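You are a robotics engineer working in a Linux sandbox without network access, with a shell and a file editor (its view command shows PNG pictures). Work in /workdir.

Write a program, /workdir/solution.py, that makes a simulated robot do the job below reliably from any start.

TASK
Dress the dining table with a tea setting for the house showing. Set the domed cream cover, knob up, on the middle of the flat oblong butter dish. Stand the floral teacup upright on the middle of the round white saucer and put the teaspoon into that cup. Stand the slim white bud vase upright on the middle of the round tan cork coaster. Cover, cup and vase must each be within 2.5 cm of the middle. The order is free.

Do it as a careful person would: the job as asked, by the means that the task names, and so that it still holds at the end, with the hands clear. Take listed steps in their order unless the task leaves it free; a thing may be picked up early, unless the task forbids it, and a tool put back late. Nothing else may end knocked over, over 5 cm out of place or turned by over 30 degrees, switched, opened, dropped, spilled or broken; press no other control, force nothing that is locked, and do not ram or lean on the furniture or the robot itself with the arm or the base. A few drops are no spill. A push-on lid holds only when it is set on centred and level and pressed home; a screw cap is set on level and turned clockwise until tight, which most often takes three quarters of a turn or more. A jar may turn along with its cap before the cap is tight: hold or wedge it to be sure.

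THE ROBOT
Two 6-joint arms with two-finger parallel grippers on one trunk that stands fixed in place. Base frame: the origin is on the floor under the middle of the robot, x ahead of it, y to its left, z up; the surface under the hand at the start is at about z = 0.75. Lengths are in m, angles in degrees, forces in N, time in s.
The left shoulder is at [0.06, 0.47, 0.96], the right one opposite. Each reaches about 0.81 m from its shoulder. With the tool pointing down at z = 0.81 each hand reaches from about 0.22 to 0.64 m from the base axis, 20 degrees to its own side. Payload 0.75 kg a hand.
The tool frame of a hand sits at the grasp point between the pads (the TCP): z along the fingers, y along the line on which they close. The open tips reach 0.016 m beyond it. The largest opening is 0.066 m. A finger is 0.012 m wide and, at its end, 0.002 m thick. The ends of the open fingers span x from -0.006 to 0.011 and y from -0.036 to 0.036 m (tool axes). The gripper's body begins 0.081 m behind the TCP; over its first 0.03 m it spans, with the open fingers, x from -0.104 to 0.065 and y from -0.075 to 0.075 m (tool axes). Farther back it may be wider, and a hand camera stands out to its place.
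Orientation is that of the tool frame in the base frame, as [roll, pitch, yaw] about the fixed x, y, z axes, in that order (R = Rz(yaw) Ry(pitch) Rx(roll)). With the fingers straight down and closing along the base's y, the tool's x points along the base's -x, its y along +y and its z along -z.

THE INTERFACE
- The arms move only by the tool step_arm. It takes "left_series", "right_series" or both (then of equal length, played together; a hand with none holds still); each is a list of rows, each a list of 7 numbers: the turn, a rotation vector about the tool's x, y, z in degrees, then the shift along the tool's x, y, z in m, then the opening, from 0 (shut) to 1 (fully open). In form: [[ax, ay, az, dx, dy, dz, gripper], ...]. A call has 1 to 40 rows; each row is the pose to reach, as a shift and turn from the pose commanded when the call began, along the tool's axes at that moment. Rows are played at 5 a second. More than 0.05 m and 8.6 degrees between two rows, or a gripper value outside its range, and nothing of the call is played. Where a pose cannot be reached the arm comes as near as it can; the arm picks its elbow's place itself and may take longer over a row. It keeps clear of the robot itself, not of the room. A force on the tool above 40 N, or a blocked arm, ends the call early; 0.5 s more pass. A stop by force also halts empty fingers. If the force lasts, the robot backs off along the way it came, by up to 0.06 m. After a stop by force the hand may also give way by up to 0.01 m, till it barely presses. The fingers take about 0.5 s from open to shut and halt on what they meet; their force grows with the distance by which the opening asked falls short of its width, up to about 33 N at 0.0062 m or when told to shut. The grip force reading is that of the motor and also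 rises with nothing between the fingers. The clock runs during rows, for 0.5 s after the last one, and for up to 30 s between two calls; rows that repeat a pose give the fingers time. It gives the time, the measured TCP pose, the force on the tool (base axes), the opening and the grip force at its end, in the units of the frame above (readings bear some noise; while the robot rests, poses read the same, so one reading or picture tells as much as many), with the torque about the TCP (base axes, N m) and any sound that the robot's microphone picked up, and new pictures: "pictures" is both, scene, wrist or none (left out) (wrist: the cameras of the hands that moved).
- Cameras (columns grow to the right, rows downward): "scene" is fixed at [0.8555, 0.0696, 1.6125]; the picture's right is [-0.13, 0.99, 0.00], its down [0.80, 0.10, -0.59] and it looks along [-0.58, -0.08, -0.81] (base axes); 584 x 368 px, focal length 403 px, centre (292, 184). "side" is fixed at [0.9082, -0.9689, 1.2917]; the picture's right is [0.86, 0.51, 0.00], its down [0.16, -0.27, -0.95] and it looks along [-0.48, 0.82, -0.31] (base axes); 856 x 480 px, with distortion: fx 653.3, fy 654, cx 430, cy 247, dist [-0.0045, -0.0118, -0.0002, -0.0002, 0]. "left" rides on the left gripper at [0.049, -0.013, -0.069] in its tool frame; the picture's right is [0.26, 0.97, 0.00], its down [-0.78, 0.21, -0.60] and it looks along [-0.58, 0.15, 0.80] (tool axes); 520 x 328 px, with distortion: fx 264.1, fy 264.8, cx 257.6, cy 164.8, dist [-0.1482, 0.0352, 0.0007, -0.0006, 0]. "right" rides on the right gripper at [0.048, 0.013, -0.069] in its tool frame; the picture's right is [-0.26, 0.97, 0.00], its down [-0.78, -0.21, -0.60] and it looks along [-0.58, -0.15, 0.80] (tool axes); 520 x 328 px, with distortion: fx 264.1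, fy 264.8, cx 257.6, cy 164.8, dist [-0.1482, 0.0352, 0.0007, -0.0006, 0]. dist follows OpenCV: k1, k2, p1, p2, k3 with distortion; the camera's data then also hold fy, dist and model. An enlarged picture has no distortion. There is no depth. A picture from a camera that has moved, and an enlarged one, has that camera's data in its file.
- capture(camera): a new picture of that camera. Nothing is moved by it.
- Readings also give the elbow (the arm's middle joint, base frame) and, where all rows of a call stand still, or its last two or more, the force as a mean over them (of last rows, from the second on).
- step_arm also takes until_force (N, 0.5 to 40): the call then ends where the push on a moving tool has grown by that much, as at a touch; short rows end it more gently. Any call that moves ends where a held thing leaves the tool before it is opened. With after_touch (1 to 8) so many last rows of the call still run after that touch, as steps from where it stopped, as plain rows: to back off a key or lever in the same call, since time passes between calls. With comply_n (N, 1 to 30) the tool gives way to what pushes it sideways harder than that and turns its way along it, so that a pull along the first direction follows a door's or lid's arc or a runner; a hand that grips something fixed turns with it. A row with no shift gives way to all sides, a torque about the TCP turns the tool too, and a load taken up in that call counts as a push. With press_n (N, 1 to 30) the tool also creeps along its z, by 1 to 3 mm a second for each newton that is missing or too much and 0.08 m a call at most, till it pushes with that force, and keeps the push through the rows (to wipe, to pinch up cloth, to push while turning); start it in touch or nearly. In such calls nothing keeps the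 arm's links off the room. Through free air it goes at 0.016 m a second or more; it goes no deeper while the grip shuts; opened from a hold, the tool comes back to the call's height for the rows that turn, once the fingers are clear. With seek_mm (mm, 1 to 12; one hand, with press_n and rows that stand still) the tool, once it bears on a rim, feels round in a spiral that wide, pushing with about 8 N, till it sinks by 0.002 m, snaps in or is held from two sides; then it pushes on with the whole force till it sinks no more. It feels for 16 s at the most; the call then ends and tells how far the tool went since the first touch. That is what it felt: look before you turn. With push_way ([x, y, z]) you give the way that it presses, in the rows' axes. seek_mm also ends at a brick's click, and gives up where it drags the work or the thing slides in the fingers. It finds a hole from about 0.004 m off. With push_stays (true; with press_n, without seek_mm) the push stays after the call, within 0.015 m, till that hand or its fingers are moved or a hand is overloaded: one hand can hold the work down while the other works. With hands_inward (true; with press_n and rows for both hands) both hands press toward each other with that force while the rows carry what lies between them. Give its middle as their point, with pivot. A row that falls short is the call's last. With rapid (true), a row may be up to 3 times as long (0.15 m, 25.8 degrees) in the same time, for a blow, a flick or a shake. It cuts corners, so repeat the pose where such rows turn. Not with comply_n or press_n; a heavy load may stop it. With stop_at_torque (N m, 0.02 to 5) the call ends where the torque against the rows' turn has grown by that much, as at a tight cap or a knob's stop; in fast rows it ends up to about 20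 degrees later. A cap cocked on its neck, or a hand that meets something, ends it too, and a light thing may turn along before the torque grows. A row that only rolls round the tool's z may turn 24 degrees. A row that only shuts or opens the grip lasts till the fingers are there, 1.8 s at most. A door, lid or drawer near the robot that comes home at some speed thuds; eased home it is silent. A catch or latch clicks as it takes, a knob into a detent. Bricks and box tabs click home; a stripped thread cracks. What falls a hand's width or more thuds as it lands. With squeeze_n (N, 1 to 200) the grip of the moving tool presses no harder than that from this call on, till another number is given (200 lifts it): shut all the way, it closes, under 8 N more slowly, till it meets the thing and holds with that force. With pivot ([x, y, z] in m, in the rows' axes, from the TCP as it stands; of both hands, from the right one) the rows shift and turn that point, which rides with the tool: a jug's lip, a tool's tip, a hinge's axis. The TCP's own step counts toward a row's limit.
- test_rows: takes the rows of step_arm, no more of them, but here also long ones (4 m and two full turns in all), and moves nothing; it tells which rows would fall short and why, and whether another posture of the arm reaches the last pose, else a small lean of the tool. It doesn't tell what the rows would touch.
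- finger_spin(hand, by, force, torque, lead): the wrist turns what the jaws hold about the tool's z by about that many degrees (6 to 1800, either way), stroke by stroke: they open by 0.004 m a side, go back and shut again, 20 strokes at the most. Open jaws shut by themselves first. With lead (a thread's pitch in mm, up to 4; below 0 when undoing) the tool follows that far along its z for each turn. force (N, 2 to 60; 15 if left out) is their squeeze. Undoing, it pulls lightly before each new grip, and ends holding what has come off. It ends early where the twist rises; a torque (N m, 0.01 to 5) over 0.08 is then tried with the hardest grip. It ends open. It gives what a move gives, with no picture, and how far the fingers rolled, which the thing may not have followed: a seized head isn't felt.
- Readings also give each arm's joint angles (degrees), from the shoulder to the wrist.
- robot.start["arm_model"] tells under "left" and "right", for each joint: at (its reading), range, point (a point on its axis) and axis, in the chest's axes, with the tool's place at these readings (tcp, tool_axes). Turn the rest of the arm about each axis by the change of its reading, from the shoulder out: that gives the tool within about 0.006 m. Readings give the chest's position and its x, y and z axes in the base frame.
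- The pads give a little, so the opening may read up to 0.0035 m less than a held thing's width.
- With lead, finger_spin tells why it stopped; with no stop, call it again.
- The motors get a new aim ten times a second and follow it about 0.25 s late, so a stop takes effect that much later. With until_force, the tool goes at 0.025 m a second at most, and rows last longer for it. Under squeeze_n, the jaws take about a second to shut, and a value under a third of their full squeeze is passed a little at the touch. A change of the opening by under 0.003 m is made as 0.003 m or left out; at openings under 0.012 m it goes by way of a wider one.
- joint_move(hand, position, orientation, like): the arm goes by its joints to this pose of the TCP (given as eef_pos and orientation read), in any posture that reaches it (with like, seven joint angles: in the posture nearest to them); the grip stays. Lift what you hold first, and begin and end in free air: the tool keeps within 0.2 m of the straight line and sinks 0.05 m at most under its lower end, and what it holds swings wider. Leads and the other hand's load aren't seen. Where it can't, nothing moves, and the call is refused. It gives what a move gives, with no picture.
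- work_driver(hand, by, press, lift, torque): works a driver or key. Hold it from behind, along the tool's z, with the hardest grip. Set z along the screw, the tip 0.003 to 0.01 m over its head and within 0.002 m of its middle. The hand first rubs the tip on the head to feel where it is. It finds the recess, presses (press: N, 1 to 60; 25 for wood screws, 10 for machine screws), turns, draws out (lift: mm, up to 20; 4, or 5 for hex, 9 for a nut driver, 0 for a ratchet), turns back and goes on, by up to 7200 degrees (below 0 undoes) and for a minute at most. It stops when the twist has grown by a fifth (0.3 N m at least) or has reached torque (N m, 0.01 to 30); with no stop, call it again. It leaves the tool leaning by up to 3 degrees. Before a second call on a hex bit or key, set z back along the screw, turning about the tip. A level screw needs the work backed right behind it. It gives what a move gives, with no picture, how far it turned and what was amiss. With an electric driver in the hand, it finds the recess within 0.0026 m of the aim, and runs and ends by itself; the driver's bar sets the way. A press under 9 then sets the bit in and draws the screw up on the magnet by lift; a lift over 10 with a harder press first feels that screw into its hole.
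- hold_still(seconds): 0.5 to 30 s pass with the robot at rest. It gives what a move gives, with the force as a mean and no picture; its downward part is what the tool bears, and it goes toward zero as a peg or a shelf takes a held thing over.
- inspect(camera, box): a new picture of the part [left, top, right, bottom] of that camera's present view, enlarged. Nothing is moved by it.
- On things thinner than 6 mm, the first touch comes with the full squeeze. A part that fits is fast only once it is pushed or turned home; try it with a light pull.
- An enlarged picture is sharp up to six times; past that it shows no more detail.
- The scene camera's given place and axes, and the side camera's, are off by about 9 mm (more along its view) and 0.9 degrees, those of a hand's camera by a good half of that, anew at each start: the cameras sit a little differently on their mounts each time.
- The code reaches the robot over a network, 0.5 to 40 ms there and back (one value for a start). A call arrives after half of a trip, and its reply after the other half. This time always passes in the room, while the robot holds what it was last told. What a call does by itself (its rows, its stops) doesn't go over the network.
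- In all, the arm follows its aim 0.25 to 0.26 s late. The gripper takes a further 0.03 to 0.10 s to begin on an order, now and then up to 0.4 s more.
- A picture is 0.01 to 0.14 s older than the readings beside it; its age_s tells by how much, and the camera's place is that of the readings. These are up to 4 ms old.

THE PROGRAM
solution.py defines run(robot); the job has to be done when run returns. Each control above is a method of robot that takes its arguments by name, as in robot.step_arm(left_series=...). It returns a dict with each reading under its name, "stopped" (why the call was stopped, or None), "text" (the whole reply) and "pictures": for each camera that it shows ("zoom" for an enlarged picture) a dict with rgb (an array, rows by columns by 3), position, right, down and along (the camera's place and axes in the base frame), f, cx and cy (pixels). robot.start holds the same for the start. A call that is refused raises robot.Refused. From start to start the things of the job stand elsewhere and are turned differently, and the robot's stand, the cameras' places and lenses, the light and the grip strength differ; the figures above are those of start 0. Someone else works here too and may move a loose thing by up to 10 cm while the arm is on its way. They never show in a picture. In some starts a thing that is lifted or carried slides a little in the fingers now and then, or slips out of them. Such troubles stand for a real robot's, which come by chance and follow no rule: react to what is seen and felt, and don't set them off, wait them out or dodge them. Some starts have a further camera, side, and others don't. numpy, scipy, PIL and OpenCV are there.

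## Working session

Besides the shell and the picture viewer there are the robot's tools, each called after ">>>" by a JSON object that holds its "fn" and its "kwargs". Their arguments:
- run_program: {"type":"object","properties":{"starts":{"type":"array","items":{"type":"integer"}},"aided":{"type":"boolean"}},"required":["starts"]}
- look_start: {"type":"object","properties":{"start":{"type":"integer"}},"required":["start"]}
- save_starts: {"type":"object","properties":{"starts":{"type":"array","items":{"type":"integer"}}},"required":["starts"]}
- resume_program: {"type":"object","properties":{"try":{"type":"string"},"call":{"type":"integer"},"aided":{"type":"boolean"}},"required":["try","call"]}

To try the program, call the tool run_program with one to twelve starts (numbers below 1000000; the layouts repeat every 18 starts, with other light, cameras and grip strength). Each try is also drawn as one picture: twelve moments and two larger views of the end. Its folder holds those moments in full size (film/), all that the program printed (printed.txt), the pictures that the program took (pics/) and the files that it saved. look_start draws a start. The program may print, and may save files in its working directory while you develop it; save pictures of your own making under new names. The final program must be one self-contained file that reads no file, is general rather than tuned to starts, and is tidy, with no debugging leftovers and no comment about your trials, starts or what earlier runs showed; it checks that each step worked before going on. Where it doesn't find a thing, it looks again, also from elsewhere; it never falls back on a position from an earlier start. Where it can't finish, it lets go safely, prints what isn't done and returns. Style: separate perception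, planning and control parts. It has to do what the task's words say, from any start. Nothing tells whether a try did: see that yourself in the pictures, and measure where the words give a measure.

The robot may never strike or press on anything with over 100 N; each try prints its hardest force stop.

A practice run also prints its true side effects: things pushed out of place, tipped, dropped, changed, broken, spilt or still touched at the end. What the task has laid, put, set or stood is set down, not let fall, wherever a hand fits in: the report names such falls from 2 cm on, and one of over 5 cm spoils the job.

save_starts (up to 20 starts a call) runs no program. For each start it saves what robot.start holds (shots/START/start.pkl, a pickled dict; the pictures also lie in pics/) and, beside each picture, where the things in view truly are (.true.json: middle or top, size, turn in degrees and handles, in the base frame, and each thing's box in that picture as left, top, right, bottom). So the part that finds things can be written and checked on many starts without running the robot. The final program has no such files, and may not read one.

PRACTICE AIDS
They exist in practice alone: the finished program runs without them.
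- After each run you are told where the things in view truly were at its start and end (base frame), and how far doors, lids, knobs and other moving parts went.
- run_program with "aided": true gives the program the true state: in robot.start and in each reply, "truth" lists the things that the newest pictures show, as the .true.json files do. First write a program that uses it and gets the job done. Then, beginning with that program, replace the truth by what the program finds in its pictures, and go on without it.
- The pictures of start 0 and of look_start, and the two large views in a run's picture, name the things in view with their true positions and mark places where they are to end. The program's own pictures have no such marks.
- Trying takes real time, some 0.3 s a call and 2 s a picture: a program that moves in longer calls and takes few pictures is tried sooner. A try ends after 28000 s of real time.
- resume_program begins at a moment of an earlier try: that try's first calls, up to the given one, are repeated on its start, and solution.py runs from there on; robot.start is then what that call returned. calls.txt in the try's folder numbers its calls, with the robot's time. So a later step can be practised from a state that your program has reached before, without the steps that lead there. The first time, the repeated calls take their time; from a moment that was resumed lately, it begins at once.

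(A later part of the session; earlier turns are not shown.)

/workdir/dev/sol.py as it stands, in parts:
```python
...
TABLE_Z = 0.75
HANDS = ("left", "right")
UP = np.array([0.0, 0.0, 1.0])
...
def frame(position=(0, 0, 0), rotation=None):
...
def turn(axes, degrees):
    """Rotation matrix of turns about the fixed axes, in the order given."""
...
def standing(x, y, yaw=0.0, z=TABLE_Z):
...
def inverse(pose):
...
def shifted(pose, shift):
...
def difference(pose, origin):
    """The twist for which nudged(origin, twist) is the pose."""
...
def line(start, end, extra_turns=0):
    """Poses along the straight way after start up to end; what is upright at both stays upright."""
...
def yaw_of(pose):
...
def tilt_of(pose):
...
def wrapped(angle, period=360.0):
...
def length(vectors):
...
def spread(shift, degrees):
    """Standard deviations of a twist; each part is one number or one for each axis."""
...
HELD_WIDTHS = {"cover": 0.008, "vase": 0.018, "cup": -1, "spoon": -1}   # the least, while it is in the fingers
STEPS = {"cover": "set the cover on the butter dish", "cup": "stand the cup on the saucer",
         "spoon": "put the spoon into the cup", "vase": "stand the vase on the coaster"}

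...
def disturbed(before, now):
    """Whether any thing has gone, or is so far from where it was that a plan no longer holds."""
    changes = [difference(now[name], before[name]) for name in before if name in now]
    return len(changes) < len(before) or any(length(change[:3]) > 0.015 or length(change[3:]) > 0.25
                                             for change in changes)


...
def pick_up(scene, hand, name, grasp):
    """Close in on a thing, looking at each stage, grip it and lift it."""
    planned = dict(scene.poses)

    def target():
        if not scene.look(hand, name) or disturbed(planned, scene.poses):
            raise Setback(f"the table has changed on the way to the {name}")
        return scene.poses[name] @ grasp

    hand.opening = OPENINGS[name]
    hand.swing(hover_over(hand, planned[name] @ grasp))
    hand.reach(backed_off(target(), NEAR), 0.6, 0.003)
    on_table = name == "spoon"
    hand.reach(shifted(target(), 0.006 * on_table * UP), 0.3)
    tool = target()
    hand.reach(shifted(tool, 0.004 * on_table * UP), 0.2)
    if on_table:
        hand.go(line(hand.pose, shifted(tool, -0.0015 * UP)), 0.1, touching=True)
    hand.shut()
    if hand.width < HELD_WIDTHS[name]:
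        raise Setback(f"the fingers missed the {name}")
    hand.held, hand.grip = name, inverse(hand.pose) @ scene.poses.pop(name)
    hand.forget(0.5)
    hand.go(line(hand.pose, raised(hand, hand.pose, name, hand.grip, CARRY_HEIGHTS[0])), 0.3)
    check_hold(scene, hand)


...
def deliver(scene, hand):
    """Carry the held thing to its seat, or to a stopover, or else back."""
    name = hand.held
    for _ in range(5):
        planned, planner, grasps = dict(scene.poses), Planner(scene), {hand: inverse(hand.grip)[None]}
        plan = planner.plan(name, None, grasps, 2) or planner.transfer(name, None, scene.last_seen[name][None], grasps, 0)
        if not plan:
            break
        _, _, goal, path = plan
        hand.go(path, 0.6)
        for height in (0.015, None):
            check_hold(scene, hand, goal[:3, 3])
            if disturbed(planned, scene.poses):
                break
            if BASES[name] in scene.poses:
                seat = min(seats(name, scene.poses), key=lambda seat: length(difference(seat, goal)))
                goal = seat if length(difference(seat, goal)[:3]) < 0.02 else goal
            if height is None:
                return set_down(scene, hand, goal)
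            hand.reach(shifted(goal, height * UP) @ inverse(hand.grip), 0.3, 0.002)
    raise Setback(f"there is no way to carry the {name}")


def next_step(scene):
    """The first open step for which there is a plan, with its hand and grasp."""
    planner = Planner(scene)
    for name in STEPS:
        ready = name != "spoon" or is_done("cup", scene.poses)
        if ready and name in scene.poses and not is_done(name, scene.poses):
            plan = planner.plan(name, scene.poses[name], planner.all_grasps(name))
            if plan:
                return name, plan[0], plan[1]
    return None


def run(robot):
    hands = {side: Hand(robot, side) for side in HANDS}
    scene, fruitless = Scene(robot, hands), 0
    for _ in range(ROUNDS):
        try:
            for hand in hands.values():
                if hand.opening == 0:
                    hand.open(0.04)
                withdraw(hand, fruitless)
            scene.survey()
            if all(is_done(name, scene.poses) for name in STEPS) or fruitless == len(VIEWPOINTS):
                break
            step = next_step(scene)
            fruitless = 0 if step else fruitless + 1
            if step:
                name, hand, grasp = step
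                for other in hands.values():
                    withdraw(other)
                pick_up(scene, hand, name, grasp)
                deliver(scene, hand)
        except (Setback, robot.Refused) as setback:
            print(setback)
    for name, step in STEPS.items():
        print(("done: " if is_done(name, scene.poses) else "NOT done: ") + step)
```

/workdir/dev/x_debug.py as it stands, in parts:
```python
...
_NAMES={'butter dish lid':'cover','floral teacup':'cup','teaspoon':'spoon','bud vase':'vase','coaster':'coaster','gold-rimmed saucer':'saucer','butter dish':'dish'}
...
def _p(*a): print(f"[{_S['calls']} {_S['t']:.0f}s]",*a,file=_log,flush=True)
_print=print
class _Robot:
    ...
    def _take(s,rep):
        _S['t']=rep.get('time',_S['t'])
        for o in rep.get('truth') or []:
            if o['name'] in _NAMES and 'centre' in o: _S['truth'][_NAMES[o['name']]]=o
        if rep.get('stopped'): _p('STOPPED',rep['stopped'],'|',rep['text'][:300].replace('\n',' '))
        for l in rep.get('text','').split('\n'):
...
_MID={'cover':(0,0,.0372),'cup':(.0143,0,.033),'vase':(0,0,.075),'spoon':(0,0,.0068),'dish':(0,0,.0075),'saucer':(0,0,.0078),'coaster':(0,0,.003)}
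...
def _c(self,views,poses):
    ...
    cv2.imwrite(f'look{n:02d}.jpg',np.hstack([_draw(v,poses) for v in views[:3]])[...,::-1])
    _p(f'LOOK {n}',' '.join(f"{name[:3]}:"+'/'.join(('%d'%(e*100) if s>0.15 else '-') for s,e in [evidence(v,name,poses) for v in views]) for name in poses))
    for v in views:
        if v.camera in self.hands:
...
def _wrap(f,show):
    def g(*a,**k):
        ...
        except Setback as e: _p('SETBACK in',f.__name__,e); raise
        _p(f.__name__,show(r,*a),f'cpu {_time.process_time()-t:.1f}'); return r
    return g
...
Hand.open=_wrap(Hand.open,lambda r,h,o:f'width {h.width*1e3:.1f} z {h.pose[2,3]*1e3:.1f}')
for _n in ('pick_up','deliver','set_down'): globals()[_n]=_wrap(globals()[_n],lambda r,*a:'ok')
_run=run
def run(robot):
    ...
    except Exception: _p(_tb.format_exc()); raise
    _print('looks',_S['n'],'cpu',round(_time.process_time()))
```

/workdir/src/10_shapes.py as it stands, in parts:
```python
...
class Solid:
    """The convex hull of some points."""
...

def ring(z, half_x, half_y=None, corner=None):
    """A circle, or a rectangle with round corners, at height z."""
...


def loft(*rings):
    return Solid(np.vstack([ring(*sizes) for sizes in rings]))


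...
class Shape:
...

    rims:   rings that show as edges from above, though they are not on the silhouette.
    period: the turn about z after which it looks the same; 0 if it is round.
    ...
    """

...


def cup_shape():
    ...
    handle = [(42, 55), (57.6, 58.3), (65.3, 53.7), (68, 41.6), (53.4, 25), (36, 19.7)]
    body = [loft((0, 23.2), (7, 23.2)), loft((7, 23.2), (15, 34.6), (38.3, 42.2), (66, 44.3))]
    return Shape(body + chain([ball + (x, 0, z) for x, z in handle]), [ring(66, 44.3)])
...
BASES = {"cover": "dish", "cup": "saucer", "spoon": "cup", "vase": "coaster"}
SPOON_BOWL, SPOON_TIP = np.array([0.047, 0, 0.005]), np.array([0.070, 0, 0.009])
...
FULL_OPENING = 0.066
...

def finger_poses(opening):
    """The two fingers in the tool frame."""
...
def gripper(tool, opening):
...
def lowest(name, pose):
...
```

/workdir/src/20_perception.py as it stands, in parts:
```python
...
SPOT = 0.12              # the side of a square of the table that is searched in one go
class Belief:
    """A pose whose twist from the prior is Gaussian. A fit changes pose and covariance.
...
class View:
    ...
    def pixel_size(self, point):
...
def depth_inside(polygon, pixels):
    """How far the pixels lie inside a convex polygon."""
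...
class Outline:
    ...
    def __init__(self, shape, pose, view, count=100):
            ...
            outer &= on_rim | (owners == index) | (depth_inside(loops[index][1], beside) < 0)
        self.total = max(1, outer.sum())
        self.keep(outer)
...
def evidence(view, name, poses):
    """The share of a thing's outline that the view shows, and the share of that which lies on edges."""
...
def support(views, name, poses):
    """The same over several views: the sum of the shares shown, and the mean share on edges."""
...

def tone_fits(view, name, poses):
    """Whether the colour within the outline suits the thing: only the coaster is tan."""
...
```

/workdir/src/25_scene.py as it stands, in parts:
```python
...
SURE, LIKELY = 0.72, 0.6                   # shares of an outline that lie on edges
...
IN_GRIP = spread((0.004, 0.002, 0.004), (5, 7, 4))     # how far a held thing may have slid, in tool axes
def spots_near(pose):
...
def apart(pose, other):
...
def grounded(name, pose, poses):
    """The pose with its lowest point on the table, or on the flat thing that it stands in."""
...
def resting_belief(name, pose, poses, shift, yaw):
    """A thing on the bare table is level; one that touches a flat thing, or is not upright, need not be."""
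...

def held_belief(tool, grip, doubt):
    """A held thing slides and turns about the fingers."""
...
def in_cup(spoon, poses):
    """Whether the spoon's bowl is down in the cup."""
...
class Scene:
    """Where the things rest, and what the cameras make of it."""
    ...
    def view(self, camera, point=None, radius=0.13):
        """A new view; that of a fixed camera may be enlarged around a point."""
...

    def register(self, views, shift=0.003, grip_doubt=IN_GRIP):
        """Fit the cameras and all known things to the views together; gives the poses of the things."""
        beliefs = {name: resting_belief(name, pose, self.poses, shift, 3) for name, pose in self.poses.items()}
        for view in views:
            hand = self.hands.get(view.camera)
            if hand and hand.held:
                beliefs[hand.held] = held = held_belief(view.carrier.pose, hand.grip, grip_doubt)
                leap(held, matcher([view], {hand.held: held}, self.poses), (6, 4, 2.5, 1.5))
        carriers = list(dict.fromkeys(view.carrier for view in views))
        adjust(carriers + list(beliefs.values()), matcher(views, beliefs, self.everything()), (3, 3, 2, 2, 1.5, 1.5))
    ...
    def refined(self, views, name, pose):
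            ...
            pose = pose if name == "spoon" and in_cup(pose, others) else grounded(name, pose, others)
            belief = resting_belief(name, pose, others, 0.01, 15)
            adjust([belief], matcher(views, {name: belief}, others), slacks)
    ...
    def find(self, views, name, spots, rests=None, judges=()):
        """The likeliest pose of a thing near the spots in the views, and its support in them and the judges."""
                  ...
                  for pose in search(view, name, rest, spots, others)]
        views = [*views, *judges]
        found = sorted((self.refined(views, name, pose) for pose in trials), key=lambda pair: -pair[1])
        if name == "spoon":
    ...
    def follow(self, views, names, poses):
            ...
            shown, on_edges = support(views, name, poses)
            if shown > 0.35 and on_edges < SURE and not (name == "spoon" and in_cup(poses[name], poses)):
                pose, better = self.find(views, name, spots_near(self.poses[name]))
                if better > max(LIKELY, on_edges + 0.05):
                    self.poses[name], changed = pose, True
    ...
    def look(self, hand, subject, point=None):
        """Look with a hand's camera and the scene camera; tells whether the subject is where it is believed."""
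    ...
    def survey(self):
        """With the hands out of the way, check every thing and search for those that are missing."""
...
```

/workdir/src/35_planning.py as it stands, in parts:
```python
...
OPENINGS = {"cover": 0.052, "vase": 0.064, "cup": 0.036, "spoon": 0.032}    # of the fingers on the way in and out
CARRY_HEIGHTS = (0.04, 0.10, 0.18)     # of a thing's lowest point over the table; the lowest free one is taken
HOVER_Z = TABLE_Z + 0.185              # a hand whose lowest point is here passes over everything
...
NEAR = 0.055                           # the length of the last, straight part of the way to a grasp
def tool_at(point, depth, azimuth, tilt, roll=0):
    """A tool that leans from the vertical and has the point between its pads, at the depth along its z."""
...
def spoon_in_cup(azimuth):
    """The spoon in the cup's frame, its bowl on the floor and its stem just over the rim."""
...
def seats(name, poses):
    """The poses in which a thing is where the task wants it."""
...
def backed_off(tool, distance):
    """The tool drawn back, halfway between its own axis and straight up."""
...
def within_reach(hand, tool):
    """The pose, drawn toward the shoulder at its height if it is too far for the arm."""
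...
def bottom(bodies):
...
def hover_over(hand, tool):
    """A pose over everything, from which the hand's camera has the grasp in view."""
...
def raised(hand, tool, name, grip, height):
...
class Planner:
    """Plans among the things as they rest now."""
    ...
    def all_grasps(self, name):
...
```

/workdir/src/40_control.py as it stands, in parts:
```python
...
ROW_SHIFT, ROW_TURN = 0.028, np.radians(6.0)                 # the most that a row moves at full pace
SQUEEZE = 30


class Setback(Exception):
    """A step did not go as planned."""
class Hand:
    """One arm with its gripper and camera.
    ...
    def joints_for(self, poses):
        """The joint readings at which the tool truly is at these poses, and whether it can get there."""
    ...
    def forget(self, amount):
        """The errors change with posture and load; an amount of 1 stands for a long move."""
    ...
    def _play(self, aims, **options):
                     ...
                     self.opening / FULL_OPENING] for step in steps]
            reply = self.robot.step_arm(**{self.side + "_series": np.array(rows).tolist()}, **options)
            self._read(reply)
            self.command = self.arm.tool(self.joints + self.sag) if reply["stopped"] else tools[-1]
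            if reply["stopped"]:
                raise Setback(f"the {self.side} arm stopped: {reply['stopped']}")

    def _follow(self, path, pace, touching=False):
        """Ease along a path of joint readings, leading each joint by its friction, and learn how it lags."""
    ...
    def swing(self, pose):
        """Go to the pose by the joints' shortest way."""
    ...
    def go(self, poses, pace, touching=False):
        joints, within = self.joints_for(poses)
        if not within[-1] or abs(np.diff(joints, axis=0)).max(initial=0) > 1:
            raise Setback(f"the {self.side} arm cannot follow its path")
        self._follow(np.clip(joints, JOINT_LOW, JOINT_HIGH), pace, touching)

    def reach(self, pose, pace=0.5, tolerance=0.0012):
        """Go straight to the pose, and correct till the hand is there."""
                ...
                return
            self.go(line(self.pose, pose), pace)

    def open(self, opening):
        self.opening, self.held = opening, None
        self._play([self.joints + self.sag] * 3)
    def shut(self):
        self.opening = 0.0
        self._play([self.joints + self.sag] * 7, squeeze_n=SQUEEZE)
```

View /tmp/m.png

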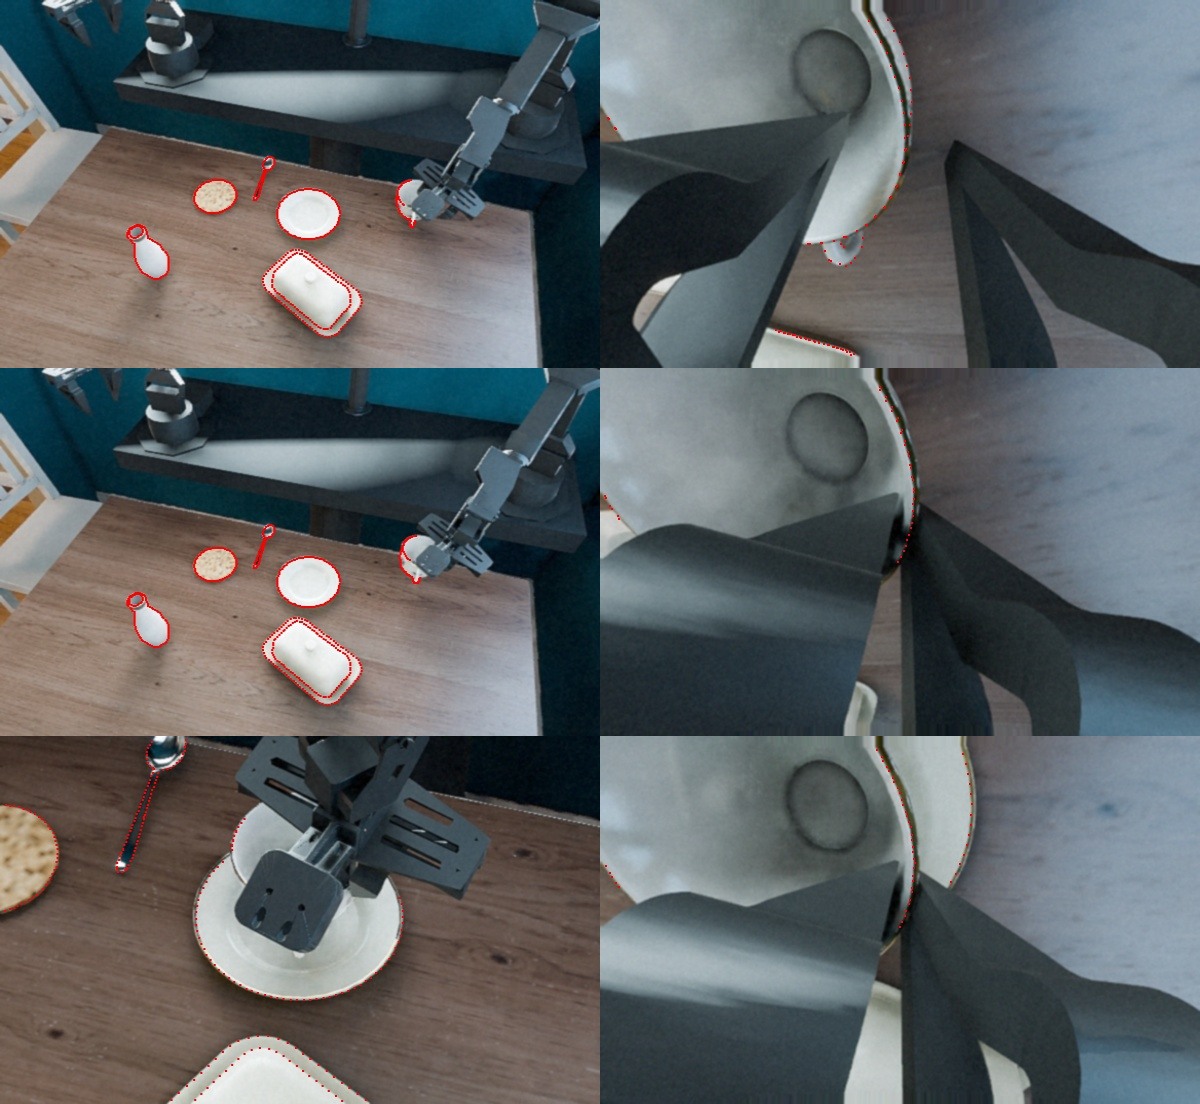

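```bash
cd /workdir && grep -E "LOOK|err" runs/008_start6/log.txt | sed -n '27,58p' | cut -c1-190; grep -E "LOOK" runs/008_start5/log.txt | cut -c1-190 | head -24
```

```text
[63 135s] LOOK 14 dis:96/- sau:94/- coa:78/- vas:92/- cup:89/- spo:-/- cov:87/97
[63 135s]     err [3.8 1.8 0. ] coa[-5.  -1.8  0. ] cup[1.8 2.5 0.1] spo[-7.5 -2.   0.2]
[72 149s] LOOK 15 dis:95/95/90 sau:95/96/95 coa:90/89/97 vas:86/86/89 cup:81/92/78 spo:78/59/67 cov:58/78/86
[72 149s]     err [5.9 2.9 0. ] cov[ 4.   1.5 -1.4]
[75 161s] LOOK 16 dis:95/97 sau:94/- coa:75/- vas:87/- cup:81/91 spo:72/- cov:61/88
[75 161s]     err [6.7 2.8 0. ] coa[-4.5 -0.3  0. ] spo[-3.  -0.6  0.2] cov[ 3.4  0.8 -1. ]
[78 165s] LOOK 17 dis:96/- sau:93/- coa:77/- vas:86/- cup:77/96 spo:77/- cov:65/-
[78 165s]     err [6.8 2.5 0. ] coa[-5.6 -0.4  0. ] spo[-4.7 -1.6  0.2]
[84 176s] LOOK 18 dis:95/95/93 sau:94/98/96 coa:91/88/97 vas:85/86/89 cup:82/93/81 spo:78/58/72 cov:62/77/90
[84 176s]     err [7.9 3.6 0. ] 
[87 187s] LOOK 19 dis:95/97 sau:93/- coa:78/- vas:87/- cup:82/92 spo:75/- cov:64/92
[87 187s]     err [7.8 3.4 0. ] cov[ 3.1  0.2 -0.9]
[93 194s] LOOK 20 dis:96/- sau:92/- coa:75/- vas:87/- cup:76/98 spo:78/- cov:65/-
[93 194s]     err [8.2 3.4 0. ] coa[-4.2  0.6  0.1] spo[-4.5 -1.7  0.2] cov[ 4.5  0.  -0.8]
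[100 204s] LOOK 21 dis:96/- sau:92/- coa:73/- vas:86/- cup:77/97 spo:78/- cov:60/-
[100 204s]     err [8.4 3.2 0. ] coa[-5.4 -0.1  0.1] spo[-5.6 -1.9  0.2] cov[ 6.1  0.8 -0.8]
[107 214s] LOOK 22 dis:96/- sau:93/- coa:74/- vas:87/- spo:77/- cov:65/- cup:90/-
[107 214s]     err [ 8.1  3.1 -0. ] coa[-5.7 -0.1  0.1] spo[-6.2 -1.9  0.2] cup[ 0.3  1.  -1.4]t5
[110 220s] LOOK 23 dis:97/96 sau:92/- coa:77/- vas:90/- spo:-/- cov:94/92 cup:88/-
[110 220s]     err [7.4 3.1 0. ] coa[-5.  -1.2  0.1] spo[-5.4 -2.   0.2] cup[1.5 0.9 0.5]t3
[114 224s] LOOK 24 dis:95/96 sau:93/- coa:75/- vas:90/- spo:-/- cov:92/97 cup:84/-
[114 224s]     err [7.2 3.1 0. ] coa[-4.5 -1.2  0.1] spo[-5.  -2.7  0.2] cup[0.1 1.4 0.3]t1
[127 243s] LOOK 25 dis:96/98/94 sau:95/97/95 coa:84/96/98 vas:86/87/90 spo:80/56/70 cov:65/74/83 cup:68/81/80
[127 243s]     err [7.9 4.7 0. ] cov[ 3.   0.9 -0.6]
[130 252s] LOOK 26 dis:95/99 sau:96/92 coa:76/- vas:87/- spo:84/88 cov:64/85 cup:63/93
[130 252s]     err [7.9 4.3 0. ] coa[-4.2  0.   0.1] cov[ 3.3  1.  -0.7]
[133 256s] LOOK 27 dis:96/- sau:92/99 coa:74/- vas:87/- spo:82/88 cov:62/- cup:56/-
[133 256s]     err [8.3 4.1 0. ] coa[-5.4 -0.4  0.1] cov[ 5.7  1.1 -0.8] cup[-2.5  0.2  2.1]
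[136 260s] LOOK 28 dis:96/- sau:89/- coa:72/- vas:87/- spo:72/89 cov:63/- cup:54/-
[136 260s]     err [8.4 4.1 0. ] coa[-5.7 -0.6  0.1] cov[ 7.7  1.5 -0.8] cup[-4.   1.   2.3]
[142 269s] LOOK 29 dis:96/- sau:87/99 coa:73/- vas:87/- cov:63/- cup:59/- spo:85/94
[142 269s]     err [ 7.8  4.5 -0. ] coa[-5.3 -1.2  0.1] cov[ 8.9  1.1 -0.7] cup[-3.   0.   2.5] spo[-0.2  1.2 -0.6]t1
[22 10s] LOOK 1 dis:97/97/94 sau:85/95/98 coa:95/-/98 cov:91/96/90 vas:87/91/87 cup:56/88/83 spo:52/68/80
[25 55s] LOOK 2 dis:98/- sau:-/- coa:-/- cov:91/99 vas:86/- cup:57/- spo:-/-
[29 60s] LOOK 3 dis:98/- sau:-/- coa:94/- cov:91/95 vas:87/- cup:62/- spo:-/-
[38 69s] LOOK 4 dis:97/97/93 sau:85/96/98 coa:95/81/98 cov:91/94/91 vas:87/91/87 cup:58/87/82 spo:48/70/81
[41 79s] LOOK 5 dis:97/95 sau:-/- coa:-/- cov:91/96 vas:86/- cup:64/- spo:-/-
[47 86s] LOOK 6 dis:98/99 sau:-/- coa:96/- cov:89/96 vas:87/- cup:60/- spo:39/-
[50 90s] LOOK 7 dis:97/- sau:-/- coa:96/- cov:87/95 vas:86/- cup:75/- spo:46/-
[56 98s] LOOK 8 dis:98/- sau:-/- coa:94/- vas:86/- cup:71/- spo:47/- cov:80/91
[59 104s] LOOK 9 dis:98/99 sau:97/- coa:-/- vas:-/- cup:78/- spo:-/- cov:77/88
[64 109s] LOOK 10 dis:98/98 sau:97/- coa:-/- vas:-/- cup:82/- spo:-/- cov:94/89
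[80 129s] LOOK 11 dis:96/96/93 sau:83/95/98 coa:95/79/98 vas:86/90/88 cup:60/85/82 spo:49/72/80 cov:84/80/86
[83 140s] LOOK 12 dis:97/- sau:83/- coa:94/- vas:86/- cup:60/- spo:62/- cov:79/98
[86 144s] LOOK 13 dis:97/- sau:81/- coa:92/- vas:85/- cup:61/- spo:59/- cov:80/97
[93 154s] LOOK 14 dis:97/- sau:87/- coa:94/- vas:85/- cup:62/- spo:80/- cov:83/97
[102 166s] LOOK 15 dis:97/- sau:80/- coa:92/- vas:85/- cup:60/- spo:63/- cov:78/90
[105 172s] LOOK 16 dis:94/- sau:64/- coa:-/- vas:-/- cup:-/- spo:74/- cov:94/97
[109 176s] LOOK 17 dis:95/- sau:67/- coa:-/- vas:80/- cup:-/- spo:76/- cov:94/97
[124 195s] LOOK 18 dis:94/96/95 sau:85/96/97 coa:94/82/98 vas:85/89/88 cup:58/88/83 spo:45/72/77 cov:58/87/82
[127 205s] LOOK 19 dis:96/95 sau:83/95 coa:95/- vas:87/- cup:59/94 spo:47/- cov:65/71
[131 210s] LOOK 20 dis:97/98 sau:84/99 coa:95/- vas:86/- cup:60/96 spo:46/- cov:66/74
[134 214s] LOOK 21 dis:97/- sau:82/- coa:96/- vas:86/- cup:71/95 spo:48/- cov:69/-
[139 221s] LOOK 22 dis:97/- sau:84/90 coa:96/- vas:86/- spo:48/- cov:73/- cup:77/95
[142 226s] LOOK 23 dis:99/- sau:86/98 coa:95/91 vas:-/- spo:69/92 cov:76/- cup:88/93
[145 228s] LOOK 24 dis:99/- sau:88/98 coa:95/- vas:-/- spo:72/70 cov:80/- cup:85/94
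```

```bash
cd /workdir && cat dev/util.py; ls runs/008_start1/pics | grep -E "left.png" | tr '\n' ' '; cat runs/008_start1/pics/$(ls runs/008_start1/pics | grep left.json | sed -n 12p); grep -E "LOOK" runs/008_start1/log.txt | cut -c1-30 | sed -n 8,14p
```

```text
import sys,pickle,json,time; sys.path.insert(0,'/workdir/dev')
from sol import *
from PIL import Image
NAMES={'butter dish lid':'cover','floral teacup':'cup','teaspoon':'spoon','bud vase':'vase','coaster':'coaster','gold-rimmed saucer':'saucer','butter dish':'dish'}
def truth_poses(tr):
    out={}
    for o in tr:
        if 'centre' in o and o['name'] in NAMES:
            n=NAMES[o['name']]; T=standing(*o['centre'][:2],o['yaw'],o['foot_top_z'][0])
            if n=='cup': T=T@frame((-0.0143,0,0))
            out[n]=T
    return out
def layout(s):
    out={}
    for c in('scene','side'): out.update(truth_poses(json.load(open(f'/workdir/shots/{s%18}/pics/000_{c}.true.json'))['things']))
    return out
def shot(s): return pickle.load(open(f'/workdir/shots/{s}/start.pkl','rb'))
def draw(view,poses,scale=1,bodies=()):
    im=cv2.resize(np.clip(view.image,0,255).astype(np.uint8),None,fx=scale,fy=scale,interpolation=cv2.INTER_CUBIC)
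    for solid,T in bodies:
        q=view.pixels(carry(T,solid.corners)); cv2.polylines(im,[cv2.convexHull(np.clip((q+0.5)*scale,-5000,5000).astype(np.int32))],True,(0,255,0))
    for name in poses:
        o=seen_outline(view,name,poses,150)
        for p in view.pixels(carry(poses[name],o.points)):
            x,y=np.round((p+0.5)*scale-0.5).astype(int)
            if 0<=x<im.shape[1] and 0<=y<im.shape[0]: im[y:y+2,x:x+2]=(255,0,0)
    return im
def montage(ims,cols,path,size=None):
    ims=[Image.fromarray(i) if not isinstance(i,Image.Image) else i for i in ims]
    w,h=size or (max(i.size[0] for i in ims),max(i.size[1] for i in ims))
    W=Image.new('RGB',(w*cols,h*((len(ims)+cols-1)//cols)))
    for j,i in enumerate(ims):
        if size: i=i.copy(); i.thumbnail(size,Image.LANCZOS)
        W.paste(i,(j%cols*w,j//cols*h))
    W.save(path)
FIRM=spread(1e-5,1e-3); LOOSE_ON_TABLE=spread((0.02,0.02,1e-4),(0.01,0.01,20))
def fit(views,beliefs,slacks,others={},cams=()): adjust(list(beliefs.values())+list(cams),matcher(views,beliefs,others),slacks)
000_left.png 005_left.png 013_left.png 017_left.png 023_left.png 030_left.png 034_left.png 042_left.png 057_left.png 062_left.png 065_left.png 071_left.png 075_left.png 078_left.png 086_left.png 097_left.png 102_left.png 105_left.png 113_left.png 121_left.png 124_left.png 132_left.png 143_left.png 179_left.png 219_left.png {"position": [0.3226, 0.3041, 0.8781], "right": [0.2763, 0.9487, -0.1538], "down": [0.7977, -0.1371, 0.5872], "along": [0.5359, -0.2849, -0.7947], "f": 264.1, "cx": 257.6, "cy": 164.8, "fy": 264.8, "dist": [-0.1482, 0.0352, 0.0007, -0.0006, 0], "model": "radial", "age_s": 0.043}[46 97s] LOOK 8 dis:96/97/89 s
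[49 103s] LOOK 9 dis:97/97 sau
[52 107s] LOOK 10 dis:97/97 sa
[57 114s] LOOK 11 dis:97/99 sa
[61 119s] LOOK 12 dis:97/- sau
[64 125s] LOOK 13 dis:99/- sau
[71 133s] LOOK 14 dis:99/- sau
```

```bash
cd /workdir && cp -r src /tmp/src_v1 && python3 - <<'EOF'
import re
def sub(f,a,b,count=1):
    s=open(f).read(); assert a in s,(f,a); open(f,'w').write(s.replace(a,b,count))
# ---- shapes: the cup is hollow
sub('src/10_shapes.py','''def ring(z, half_x''','''class Vessel(Solid):
    """A round solid that is open at the top."""

    def hides(self, eye, points, margin):
        height, mouth = self.corners[:, 2].max(), length(self.corners[:, :2]).max()
        share = (eye[2] - height) / np.maximum(eye[2] - points[:, 2:], 1e-6)
        through = length((eye + share * (points - eye))[:, :2]) < mouth - 2 * margin
        return super().hides(eye, points, margin) & ~(through & (length(points[:, :2]) < mouth))


def ring(z, half_x''')
sub('src/10_shapes.py','''def loft(*rings):
    return Solid(np.vstack([ring(*sizes) for sizes in rings]))''','''def loft(*rings, kind=Solid):
    return kind(np.vstack([ring(*sizes) for sizes in rings]))''')
sub('src/10_shapes.py','''loft((7, 23.2), (15, 34.6), (38.3, 42.2), (66, 44.3))]''','''loft((7, 23.2), (15, 34.6), (38.3, 42.2), (66, 44.3), kind=Vessel)]''')
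sub('src/10_shapes.py','''    rims:   rings that show as edges from above, though they are not on the silhouette.''','''    rims:   rings that show as edges from above: the mouth first, then those seen through it.''')
sub('src/20_perception.py','''        self.total = max(1, outer.sum())''','''        if len(shape.rims) > 1:
            outer &= (owners <= len(shape.solids)) | (depth_inside(loops[len(shape.solids)][1], beside) > 3)
        self.total = max(1, outer.sum())''')
# ---- scene
sub('src/25_scene.py','''def held_belief(''','''def levelled(name, pose, poses):
    """A thing that seems to lean only a little is taken to stand level."""
    return grounded(name, standing(*pose[:2, 3], yaw_of(pose)), poses) if tilt_of(pose) < 4 else pose


def held_belief(''')
sub('src/25_scene.py','''    def register(self, views, shift=0.003, grip_doubt=IN_GRIP):
        """Fit the cameras and all known things to the views together; gives the poses of the things."""
        beliefs = {name: resting_belief(name, pose, self.poses, shift, 3) for name, pose in self.poses.items()}
''','''    def register(self, views, shift=0.003, grip_doubt=IN_GRIP):
        """Fit the cameras and the known things to the views together; gives the poses of the things.

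        Things that are seen only from afar stay where they are, unless the shift is a wide one.
        """
        beliefs = {name: resting_belief(name, levelled(name, pose, self.poses), self.poses, shift, 3)
                   if shift > 0.01 or seen_from_close(views, name, self.poses) else Belief(pose, spread(2e-4, 0.1))
                   for name, pose in self.poses.items()}
''')
sub('src/20_perception.py','''def tone_fits(''','''def seen_from_close(views, name, poses):
    return any(view.pixel_size(poses[name][:3, 3]) < 0.0016 and evidence(view, name, poses)[0] > 0.15 for view in views)


def tone_fits(''')
sub('src/25_scene.py','''        views = [*views, *judges]
''','''        if name == "spoon" and "cup" in others and length(spots - others["cup"][:2, 3]).min() < SPOT:
            leaning = [others["cup"] @ spoon_in_cup(azimuth, settled=True) for azimuth in range(0, 360, 4)]
            trials += sorted(leaning, key=lambda pose: -support(views, name, {**others, name: pose})[1])[:2]
        views = [*views, *judges]
''')
sub('src/25_scene.py','''            if shown > 0.35 and on_edges < SURE and not (name == "spoon" and in_cup(poses[name], poses)):
                pose, better = self.find(views, name, spots_near(self.poses[name]))
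                if better > max(LIKELY, on_edges + 0.05):''','''            if shown > 0.35 and on_edges < SURE:
                pose, better = self.find(views, name, spots_near(self.poses[name]))
                if better > max(LIKELY, on_edges + 0.1):''')
sub('src/25_scene.py','''            belief = resting_belief(name, pose, others, 0.01, 15)''','''            belief = resting_belief(name, pose, others, 0.01, 15)''')
# ---- the spoon in the cup moves to the models
s=open('src/35_planning.py').read()
s=re.sub(r'def spoon_in_cup\(azimuth\):.*?\n\n\n','',s,flags=re.S,count=1)
s=re.sub(r'SPOON_SLOPE = 45 .*\n','',s)
open('src/35_planning.py','w').write(s)
sub('src/10_shapes.py','''def finger_poses(opening):''','''def spoon_in_cup(azimuth, settled=False):
    """The spoon in the cup's frame: just over floor and rim as it is let go, or settled on them."""
    slope, height = (49, 0.007) if settled else (45, 0.011)
    rotation = turn("yz", (slope, azimuth))
    return frame(turn("z", azimuth) @ (0.017, 0, height) - rotation @ SPOON_TIP, rotation)


def finger_poses(opening):''')
# ---- control
sub('src/40_control.py','''        joints, within = self.joints_for(poses)
        if not within[-1] or abs(np.diff(joints, axis=0)).max(initial=0) > 1:
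            raise Setback(f"the {self.side} arm cannot follow its path")
        self._follow(''','''        """Go through the poses, as near to each as the joints allow."""
        joints = np.unwrap(np.vstack([self.joints, self.joints_for(poses)[0]]), axis=0)[1:]
        self._follow(''')
sub('src/40_control.py','''            self.go(line(self.pose, pose), pace)
''','''            self.go(line(self.pose, pose), pace)
        if length(difference(pose, self.pose)[:3]) > tolerance + 0.004:
            raise Setback(f"the {self.side} hand does not get where it is sent")
''')
sub('src/40_control.py','''            reply = self.robot.step_arm(**{self.side + "_series": np.array(rows).tolist()}, **options)
''','''            try:
                reply = self.robot.step_arm(**{self.side + "_series": np.array(rows).tolist()}, **options)
            except self.robot.Refused as refusal:
                raise Setback(f"the {self.side} arm refused a move: {refusal}") from refusal
''')
sub('src/40_control.py','''SQUEEZE = 30
''','''SQUEEZE = 30
HELD_WIDTHS = {"cover": (0.008, 0.030), "vase": (0.018, 0.045), "cup": (0.0012, 0.009), "spoon": (0.002, 0.013)}
''')
open('src/40_control.py','a').write('''

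    def feels(self, name):
        """Whether the shut fingers are as far apart as this thing keeps them."""
        least, most = HELD_WIDTHS[name]
        return least < self.width < most
''')
s=open('src/40_control.py').read().replace('squeeze_n=SQUEEZE)\n\n\n    def feels','squeeze_n=SQUEEZE)\n\n    def feels'); open('src/40_control.py','w').write(s)
EOF
cat > src/50_task.py <<'EOF'
# ======================================================================================
# The task
# ======================================================================================

STEPS = {"cover": "set the cover on the butter dish", "cup": "stand the cup on the saucer",
         "spoon": "put the spoon into the cup", "vase": "stand the vase on the coaster"}
ROUNDS = 20              # of looking at the table and moving one thing
CARRY_TRIES = 4
TOLERANCE = 0.012        # from the middle; about half of what the task allows
# Where the left hand waits and looks from (x, y, z, azimuth); the right one mirrors it.
VIEWPOINTS = [(0.30, 0.46, 1.08, -72), (0.28, 0.20, 1.08, -15), (0.50, 0.30, 1.08, -90), (0.30, 0.40, 1.08, -20)]


def is_done(name, poses):
    if name not in poses or BASES[name] not in poses:
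        return False
    pose, base = poses[name], poses[BASES[name]]
    if name == "spoon":
        return in_cup(pose, poses)
    askew = name == "cover" and abs(wrapped(yaw_of(pose) - yaw_of(base), 180)) > 15
    return apart(pose, base) < TOLERANCE and tilt_of(pose) < 8 and not askew


def disturbed(before, now):
    """Whether any thing has gone, or is so far from where it was that a plan no longer holds."""
    changes = [difference(now[name], before[name]) for name in before if name in now]
    return len(changes) < len(before) or any(length(change[:3]) > 0.015 or length(change[3:]) > 0.25
                                             for change in changes)


def withdraw(hand, viewpoint=0):
    """Rise clear of the things with empty fingers, and go to a viewpoint."""
    if hand.opening == 0:
        hand.open(min(hand.width + 0.03, FULL_OPENING))
    if bottom(gripper(hand.pose, hand.width)) < HOVER_Z - 0.02:
        near = within_reach(hand, backed_off(hand.pose, NEAR))
        hand.go(line(hand.pose, near) + line(near, hover_over(hand, hand.pose)), 0.6)
    x, y, z, azimuth = VIEWPOINTS[viewpoint % len(VIEWPOINTS)]
    mirror = 1 if hand.side == "left" else -1
    place = tool_at((x, mirror * y, z), 0, mirror * azimuth, 5)
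    if length(difference(place, hand.pose)[:3]) > 0.05 or hand.opening < FULL_OPENING:
        hand.opening = FULL_OPENING
        hand.swing(place)


def pick_up(scene, hand, name, grasp):
    """Close in on a thing, looking at each stage, and grip it."""
    planned = dict(scene.poses)

    def target():
        if not scene.look(hand, name) or disturbed(planned, scene.poses):
            raise Setback(f"the table has changed on the way to the {name}")
        return scene.poses[name] @ grasp

    hand.opening = OPENINGS[name]
    hand.swing(hover_over(hand, planned[name] @ grasp))
    hand.reach(backed_off(target(), NEAR), 0.6, 0.003)
    on_table = name == "spoon"
    hand.reach(shifted(target(), 0.006 * on_table * UP), 0.3)
    tool = target()
    hand.reach(shifted(tool, 0.004 * on_table * UP), 0.2)
    if on_table:
        hand.go(line(hand.pose, shifted(tool, -0.0015 * UP)), 0.1, touching=True)
    hand.shut()
    if not hand.feels(name):
        raise Setback(f"the fingers missed the {name}")
    hand.held, hand.grip = name, inverse(hand.pose) @ scene.poses.pop(name)
    hand.forget(0.5)


def lift(hand, height):
    if lowest(hand.held, hand.pose @ hand.grip) < TABLE_Z + height:
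        hand.go(line(hand.pose, raised(hand, hand.pose, hand.held, hand.grip, height)), 0.3)


def check_hold(scene, hand, point=None):
    if not (hand.feels(hand.held) and scene.look(hand, hand.held, point)):
        raise Setback(f"the {hand.held} is not in the fingers as it was")


def bring(scene, hand):
    """Carry the held thing till it is just over its seat, or over a stopover; gives that goal."""
    name, planned = hand.held, dict(scene.poses)
    plan = Planner(scene).plan(name, None, {hand: inverse(hand.grip)[None]}, 2)
    if not plan:
        raise Setback(f"there is no way to carry the {name}")
    _, _, goal, path = plan

    def checked(goal):
        check_hold(scene, hand, goal[:3, 3])
        if disturbed(planned, scene.poses):
            raise Setback(f"the table has changed on the way with the {name}")
        seat = min(seats(name, scene.poses), key=lambda seat: length(difference(seat, goal)))
        return seat if apart(seat, goal) < 0.02 else goal

    hand.go(path, 0.6)
    goal = checked(goal)
    hand.reach(shifted(goal, 0.015 * UP) @ inverse(hand.grip), 0.3, 0.002)
    return checked(goal)


def set_down(scene, hand, goal):
    """Lower the held thing till it rests at the goal, let go and see where it is."""
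    name = hand.held
    hand.reach(shifted(goal, 0.004 * UP) @ inverse(hand.grip), 0.2)
    hand.go(line(hand.pose, shifted(goal, -0.002 * UP) @ inverse(hand.grip)), 0.1, touching=True)
    let_go(scene, hand)
    scene.look(hand, name, goal[:3, 3])


def let_go(scene, hand):
    name = hand.held
    scene.poses[name], hand.held = hand.pose @ hand.grip, None
    hand.open(OPENINGS[name])
    hand.forget(0.5)


def put_back(scene, hand):
    """Take the held thing over everything to where it came from, and set it down as it hangs."""
    name, home = hand.held, scene.last_seen[hand.held] @ inverse(hand.grip)
    if apart(hand.pose, home) > 0.03:
        lift(hand, CARRY_HEIGHTS[-1])
        hand.go(line(hand.pose, raised(hand, home, name, hand.grip, CARRY_HEIGHTS[-1])), 0.6)
    goal = grounded(name, hand.pose @ hand.grip, scene.poses)
    hand.go(line(hand.pose, shifted(goal, -0.002 * UP) @ inverse(hand.grip)), 0.2, touching=True)


def deliver(scene, hand):
    """Set the held thing down at its goal or, failing that, where it came from. The hand ends empty."""
    name = hand.held
    for attempt in range(CARRY_TRIES + 1):
        try:
            if attempt == CARRY_TRIES:
                put_back(scene, hand)
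                break
            lift(hand, CARRY_HEIGHTS[1 if attempt and name == "spoon" else 0])
            check_hold(scene, hand)
            return set_down(scene, hand, bring(scene, hand))
        except Setback as setback:
            print(setback)
        if not hand.held:
            return
        hand.shut()
        if not hand.feels(name):
            scene.last_seen[name], hand.held = hand.pose @ hand.grip, None
            raise Setback(f"the {name} has slipped from the fingers")
    let_go(scene, hand)


def next_step(scene):
    """The first open step for which there is a plan, with its hand and grasp."""
    planner = Planner(scene)
    for name in STEPS:
        ready = name != "spoon" or is_done("cup", scene.poses)
        if ready and name in scene.poses and not is_done(name, scene.poses):
            plan = planner.plan(name, scene.poses[name], planner.all_grasps(name))
            if plan:
                return name, plan[0], plan[1]
    return None


def run(robot):
    hands = {side: Hand(robot, side) for side in HANDS}
    scene, fruitless = Scene(robot, hands), 0
    for rounds_left in range(ROUNDS, -1, -1):
        try:
            for hand in hands.values():
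                withdraw(hand, fruitless)
            scene.survey()
            if all(is_done(name, scene.poses) for name in STEPS) or fruitless == len(VIEWPOINTS) or not rounds_left:
                break
            step = next_step(scene)
            fruitless = 0 if step else fruitless + 1
            if step:
                name, hand, grasp = step
                for other in hands.values():
                    withdraw(other)
                pick_up(scene, hand, name, grasp)
                deliver(scene, hand)
        except Setback as setback:
            print(setback)
    for name, step in STEPS.items():
        print(("done: " if is_done(name, scene.poses) else "NOT done: ") + step)
EOF
python3 - <<'EOF'
def sub(f,a,b,count=1):
    s=open(f).read(); assert a in s,(f,a); open(f,'w').write(s.replace(a,b,count))
sub('/workdir/src/40_control.py','self.opening, self.held = opening, None','self.opening = opening')
f='/workdir/dev/x_debug.py'
sub(f,"""_S['truth'][_NAMES[o['name']]]=o""","""
                k=_NAMES[o['name']]; old=_S['truth'].get(k); _S['truth'][k]=o
                if old and k not in _S.get('busy',()) and length(np.subtract(old['centre'],o['centre']))>0.004: _p('MOVED',k,old['centre'],'->',o['centre'],'yaw',old.get('yaw'),o.get('yaw'),'tilt',o.get('tilt'))""")
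sub(f,"""    _p(f'LOOK {n}'""","""    _S['busy']=[h.held for h in self.hands.values()]
    _pickle.dump(dict(poses=poses,truth=dict(_S['truth']),views=[dict(camera=v.camera,image=cv2.imencode('.jpg',np.clip(v.image,0,255).astype(np.uint8),[1,97])[1],valid=cv2.imencode('.png',v.valid)[1],focal=v.focal,centre=v.centre,pose=v.pose,tool=v.carrier.pose,width=self.hands[v.camera].width if v.camera in self.hands else None) for v in views]),open(f'look{n:02d}.pkl','wb'))
    _p(f'LOOK {n}'""")
sub(f,"('pick_up','deliver','set_down')","('pick_up','deliver','set_down','bring','put_back','check_hold')")
sub(f,"        _p(f.__name__,show(r,*a),f'cpu {_time.process_time()-t:.1f}'); return r","        if f.__name__!='check_hold': _p(f.__name__,show(r,*a),f'cpu {_time.process_time()-t:.1f}')\n        return r")
sub(f,"    _print('looks'","    _print('end:',' '.join(f\"{k} {apart(frame(_S['truth'][k]['centre'])@frame(rotation=turn('z',_S['truth'][k]['yaw']))@frame(np.negative(_MID[k])),frame(_S['truth'][b]['centre']))*1e3:.0f}\" for k,b in BASES.items() if k in _S['truth'] and b in _S['truth']))\n    _print('looks'")
EOF
python3 dev/build.py x_debug && python3 -c "import solution" && rm -f log.txt && python3 dev/t_plan.py 0 2
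```

```text
 0 | cov l t40/40 h4 0s | cup l t10/10 h4 0s | spo l t20/25 h10 0s | vas r t0/0 h4 0s
 1 | cov l t30/30 h4 0s | cup l t10/10 h4 0s | spo r t0/45 h9 0s | vas r t15/15 h4 0s
```

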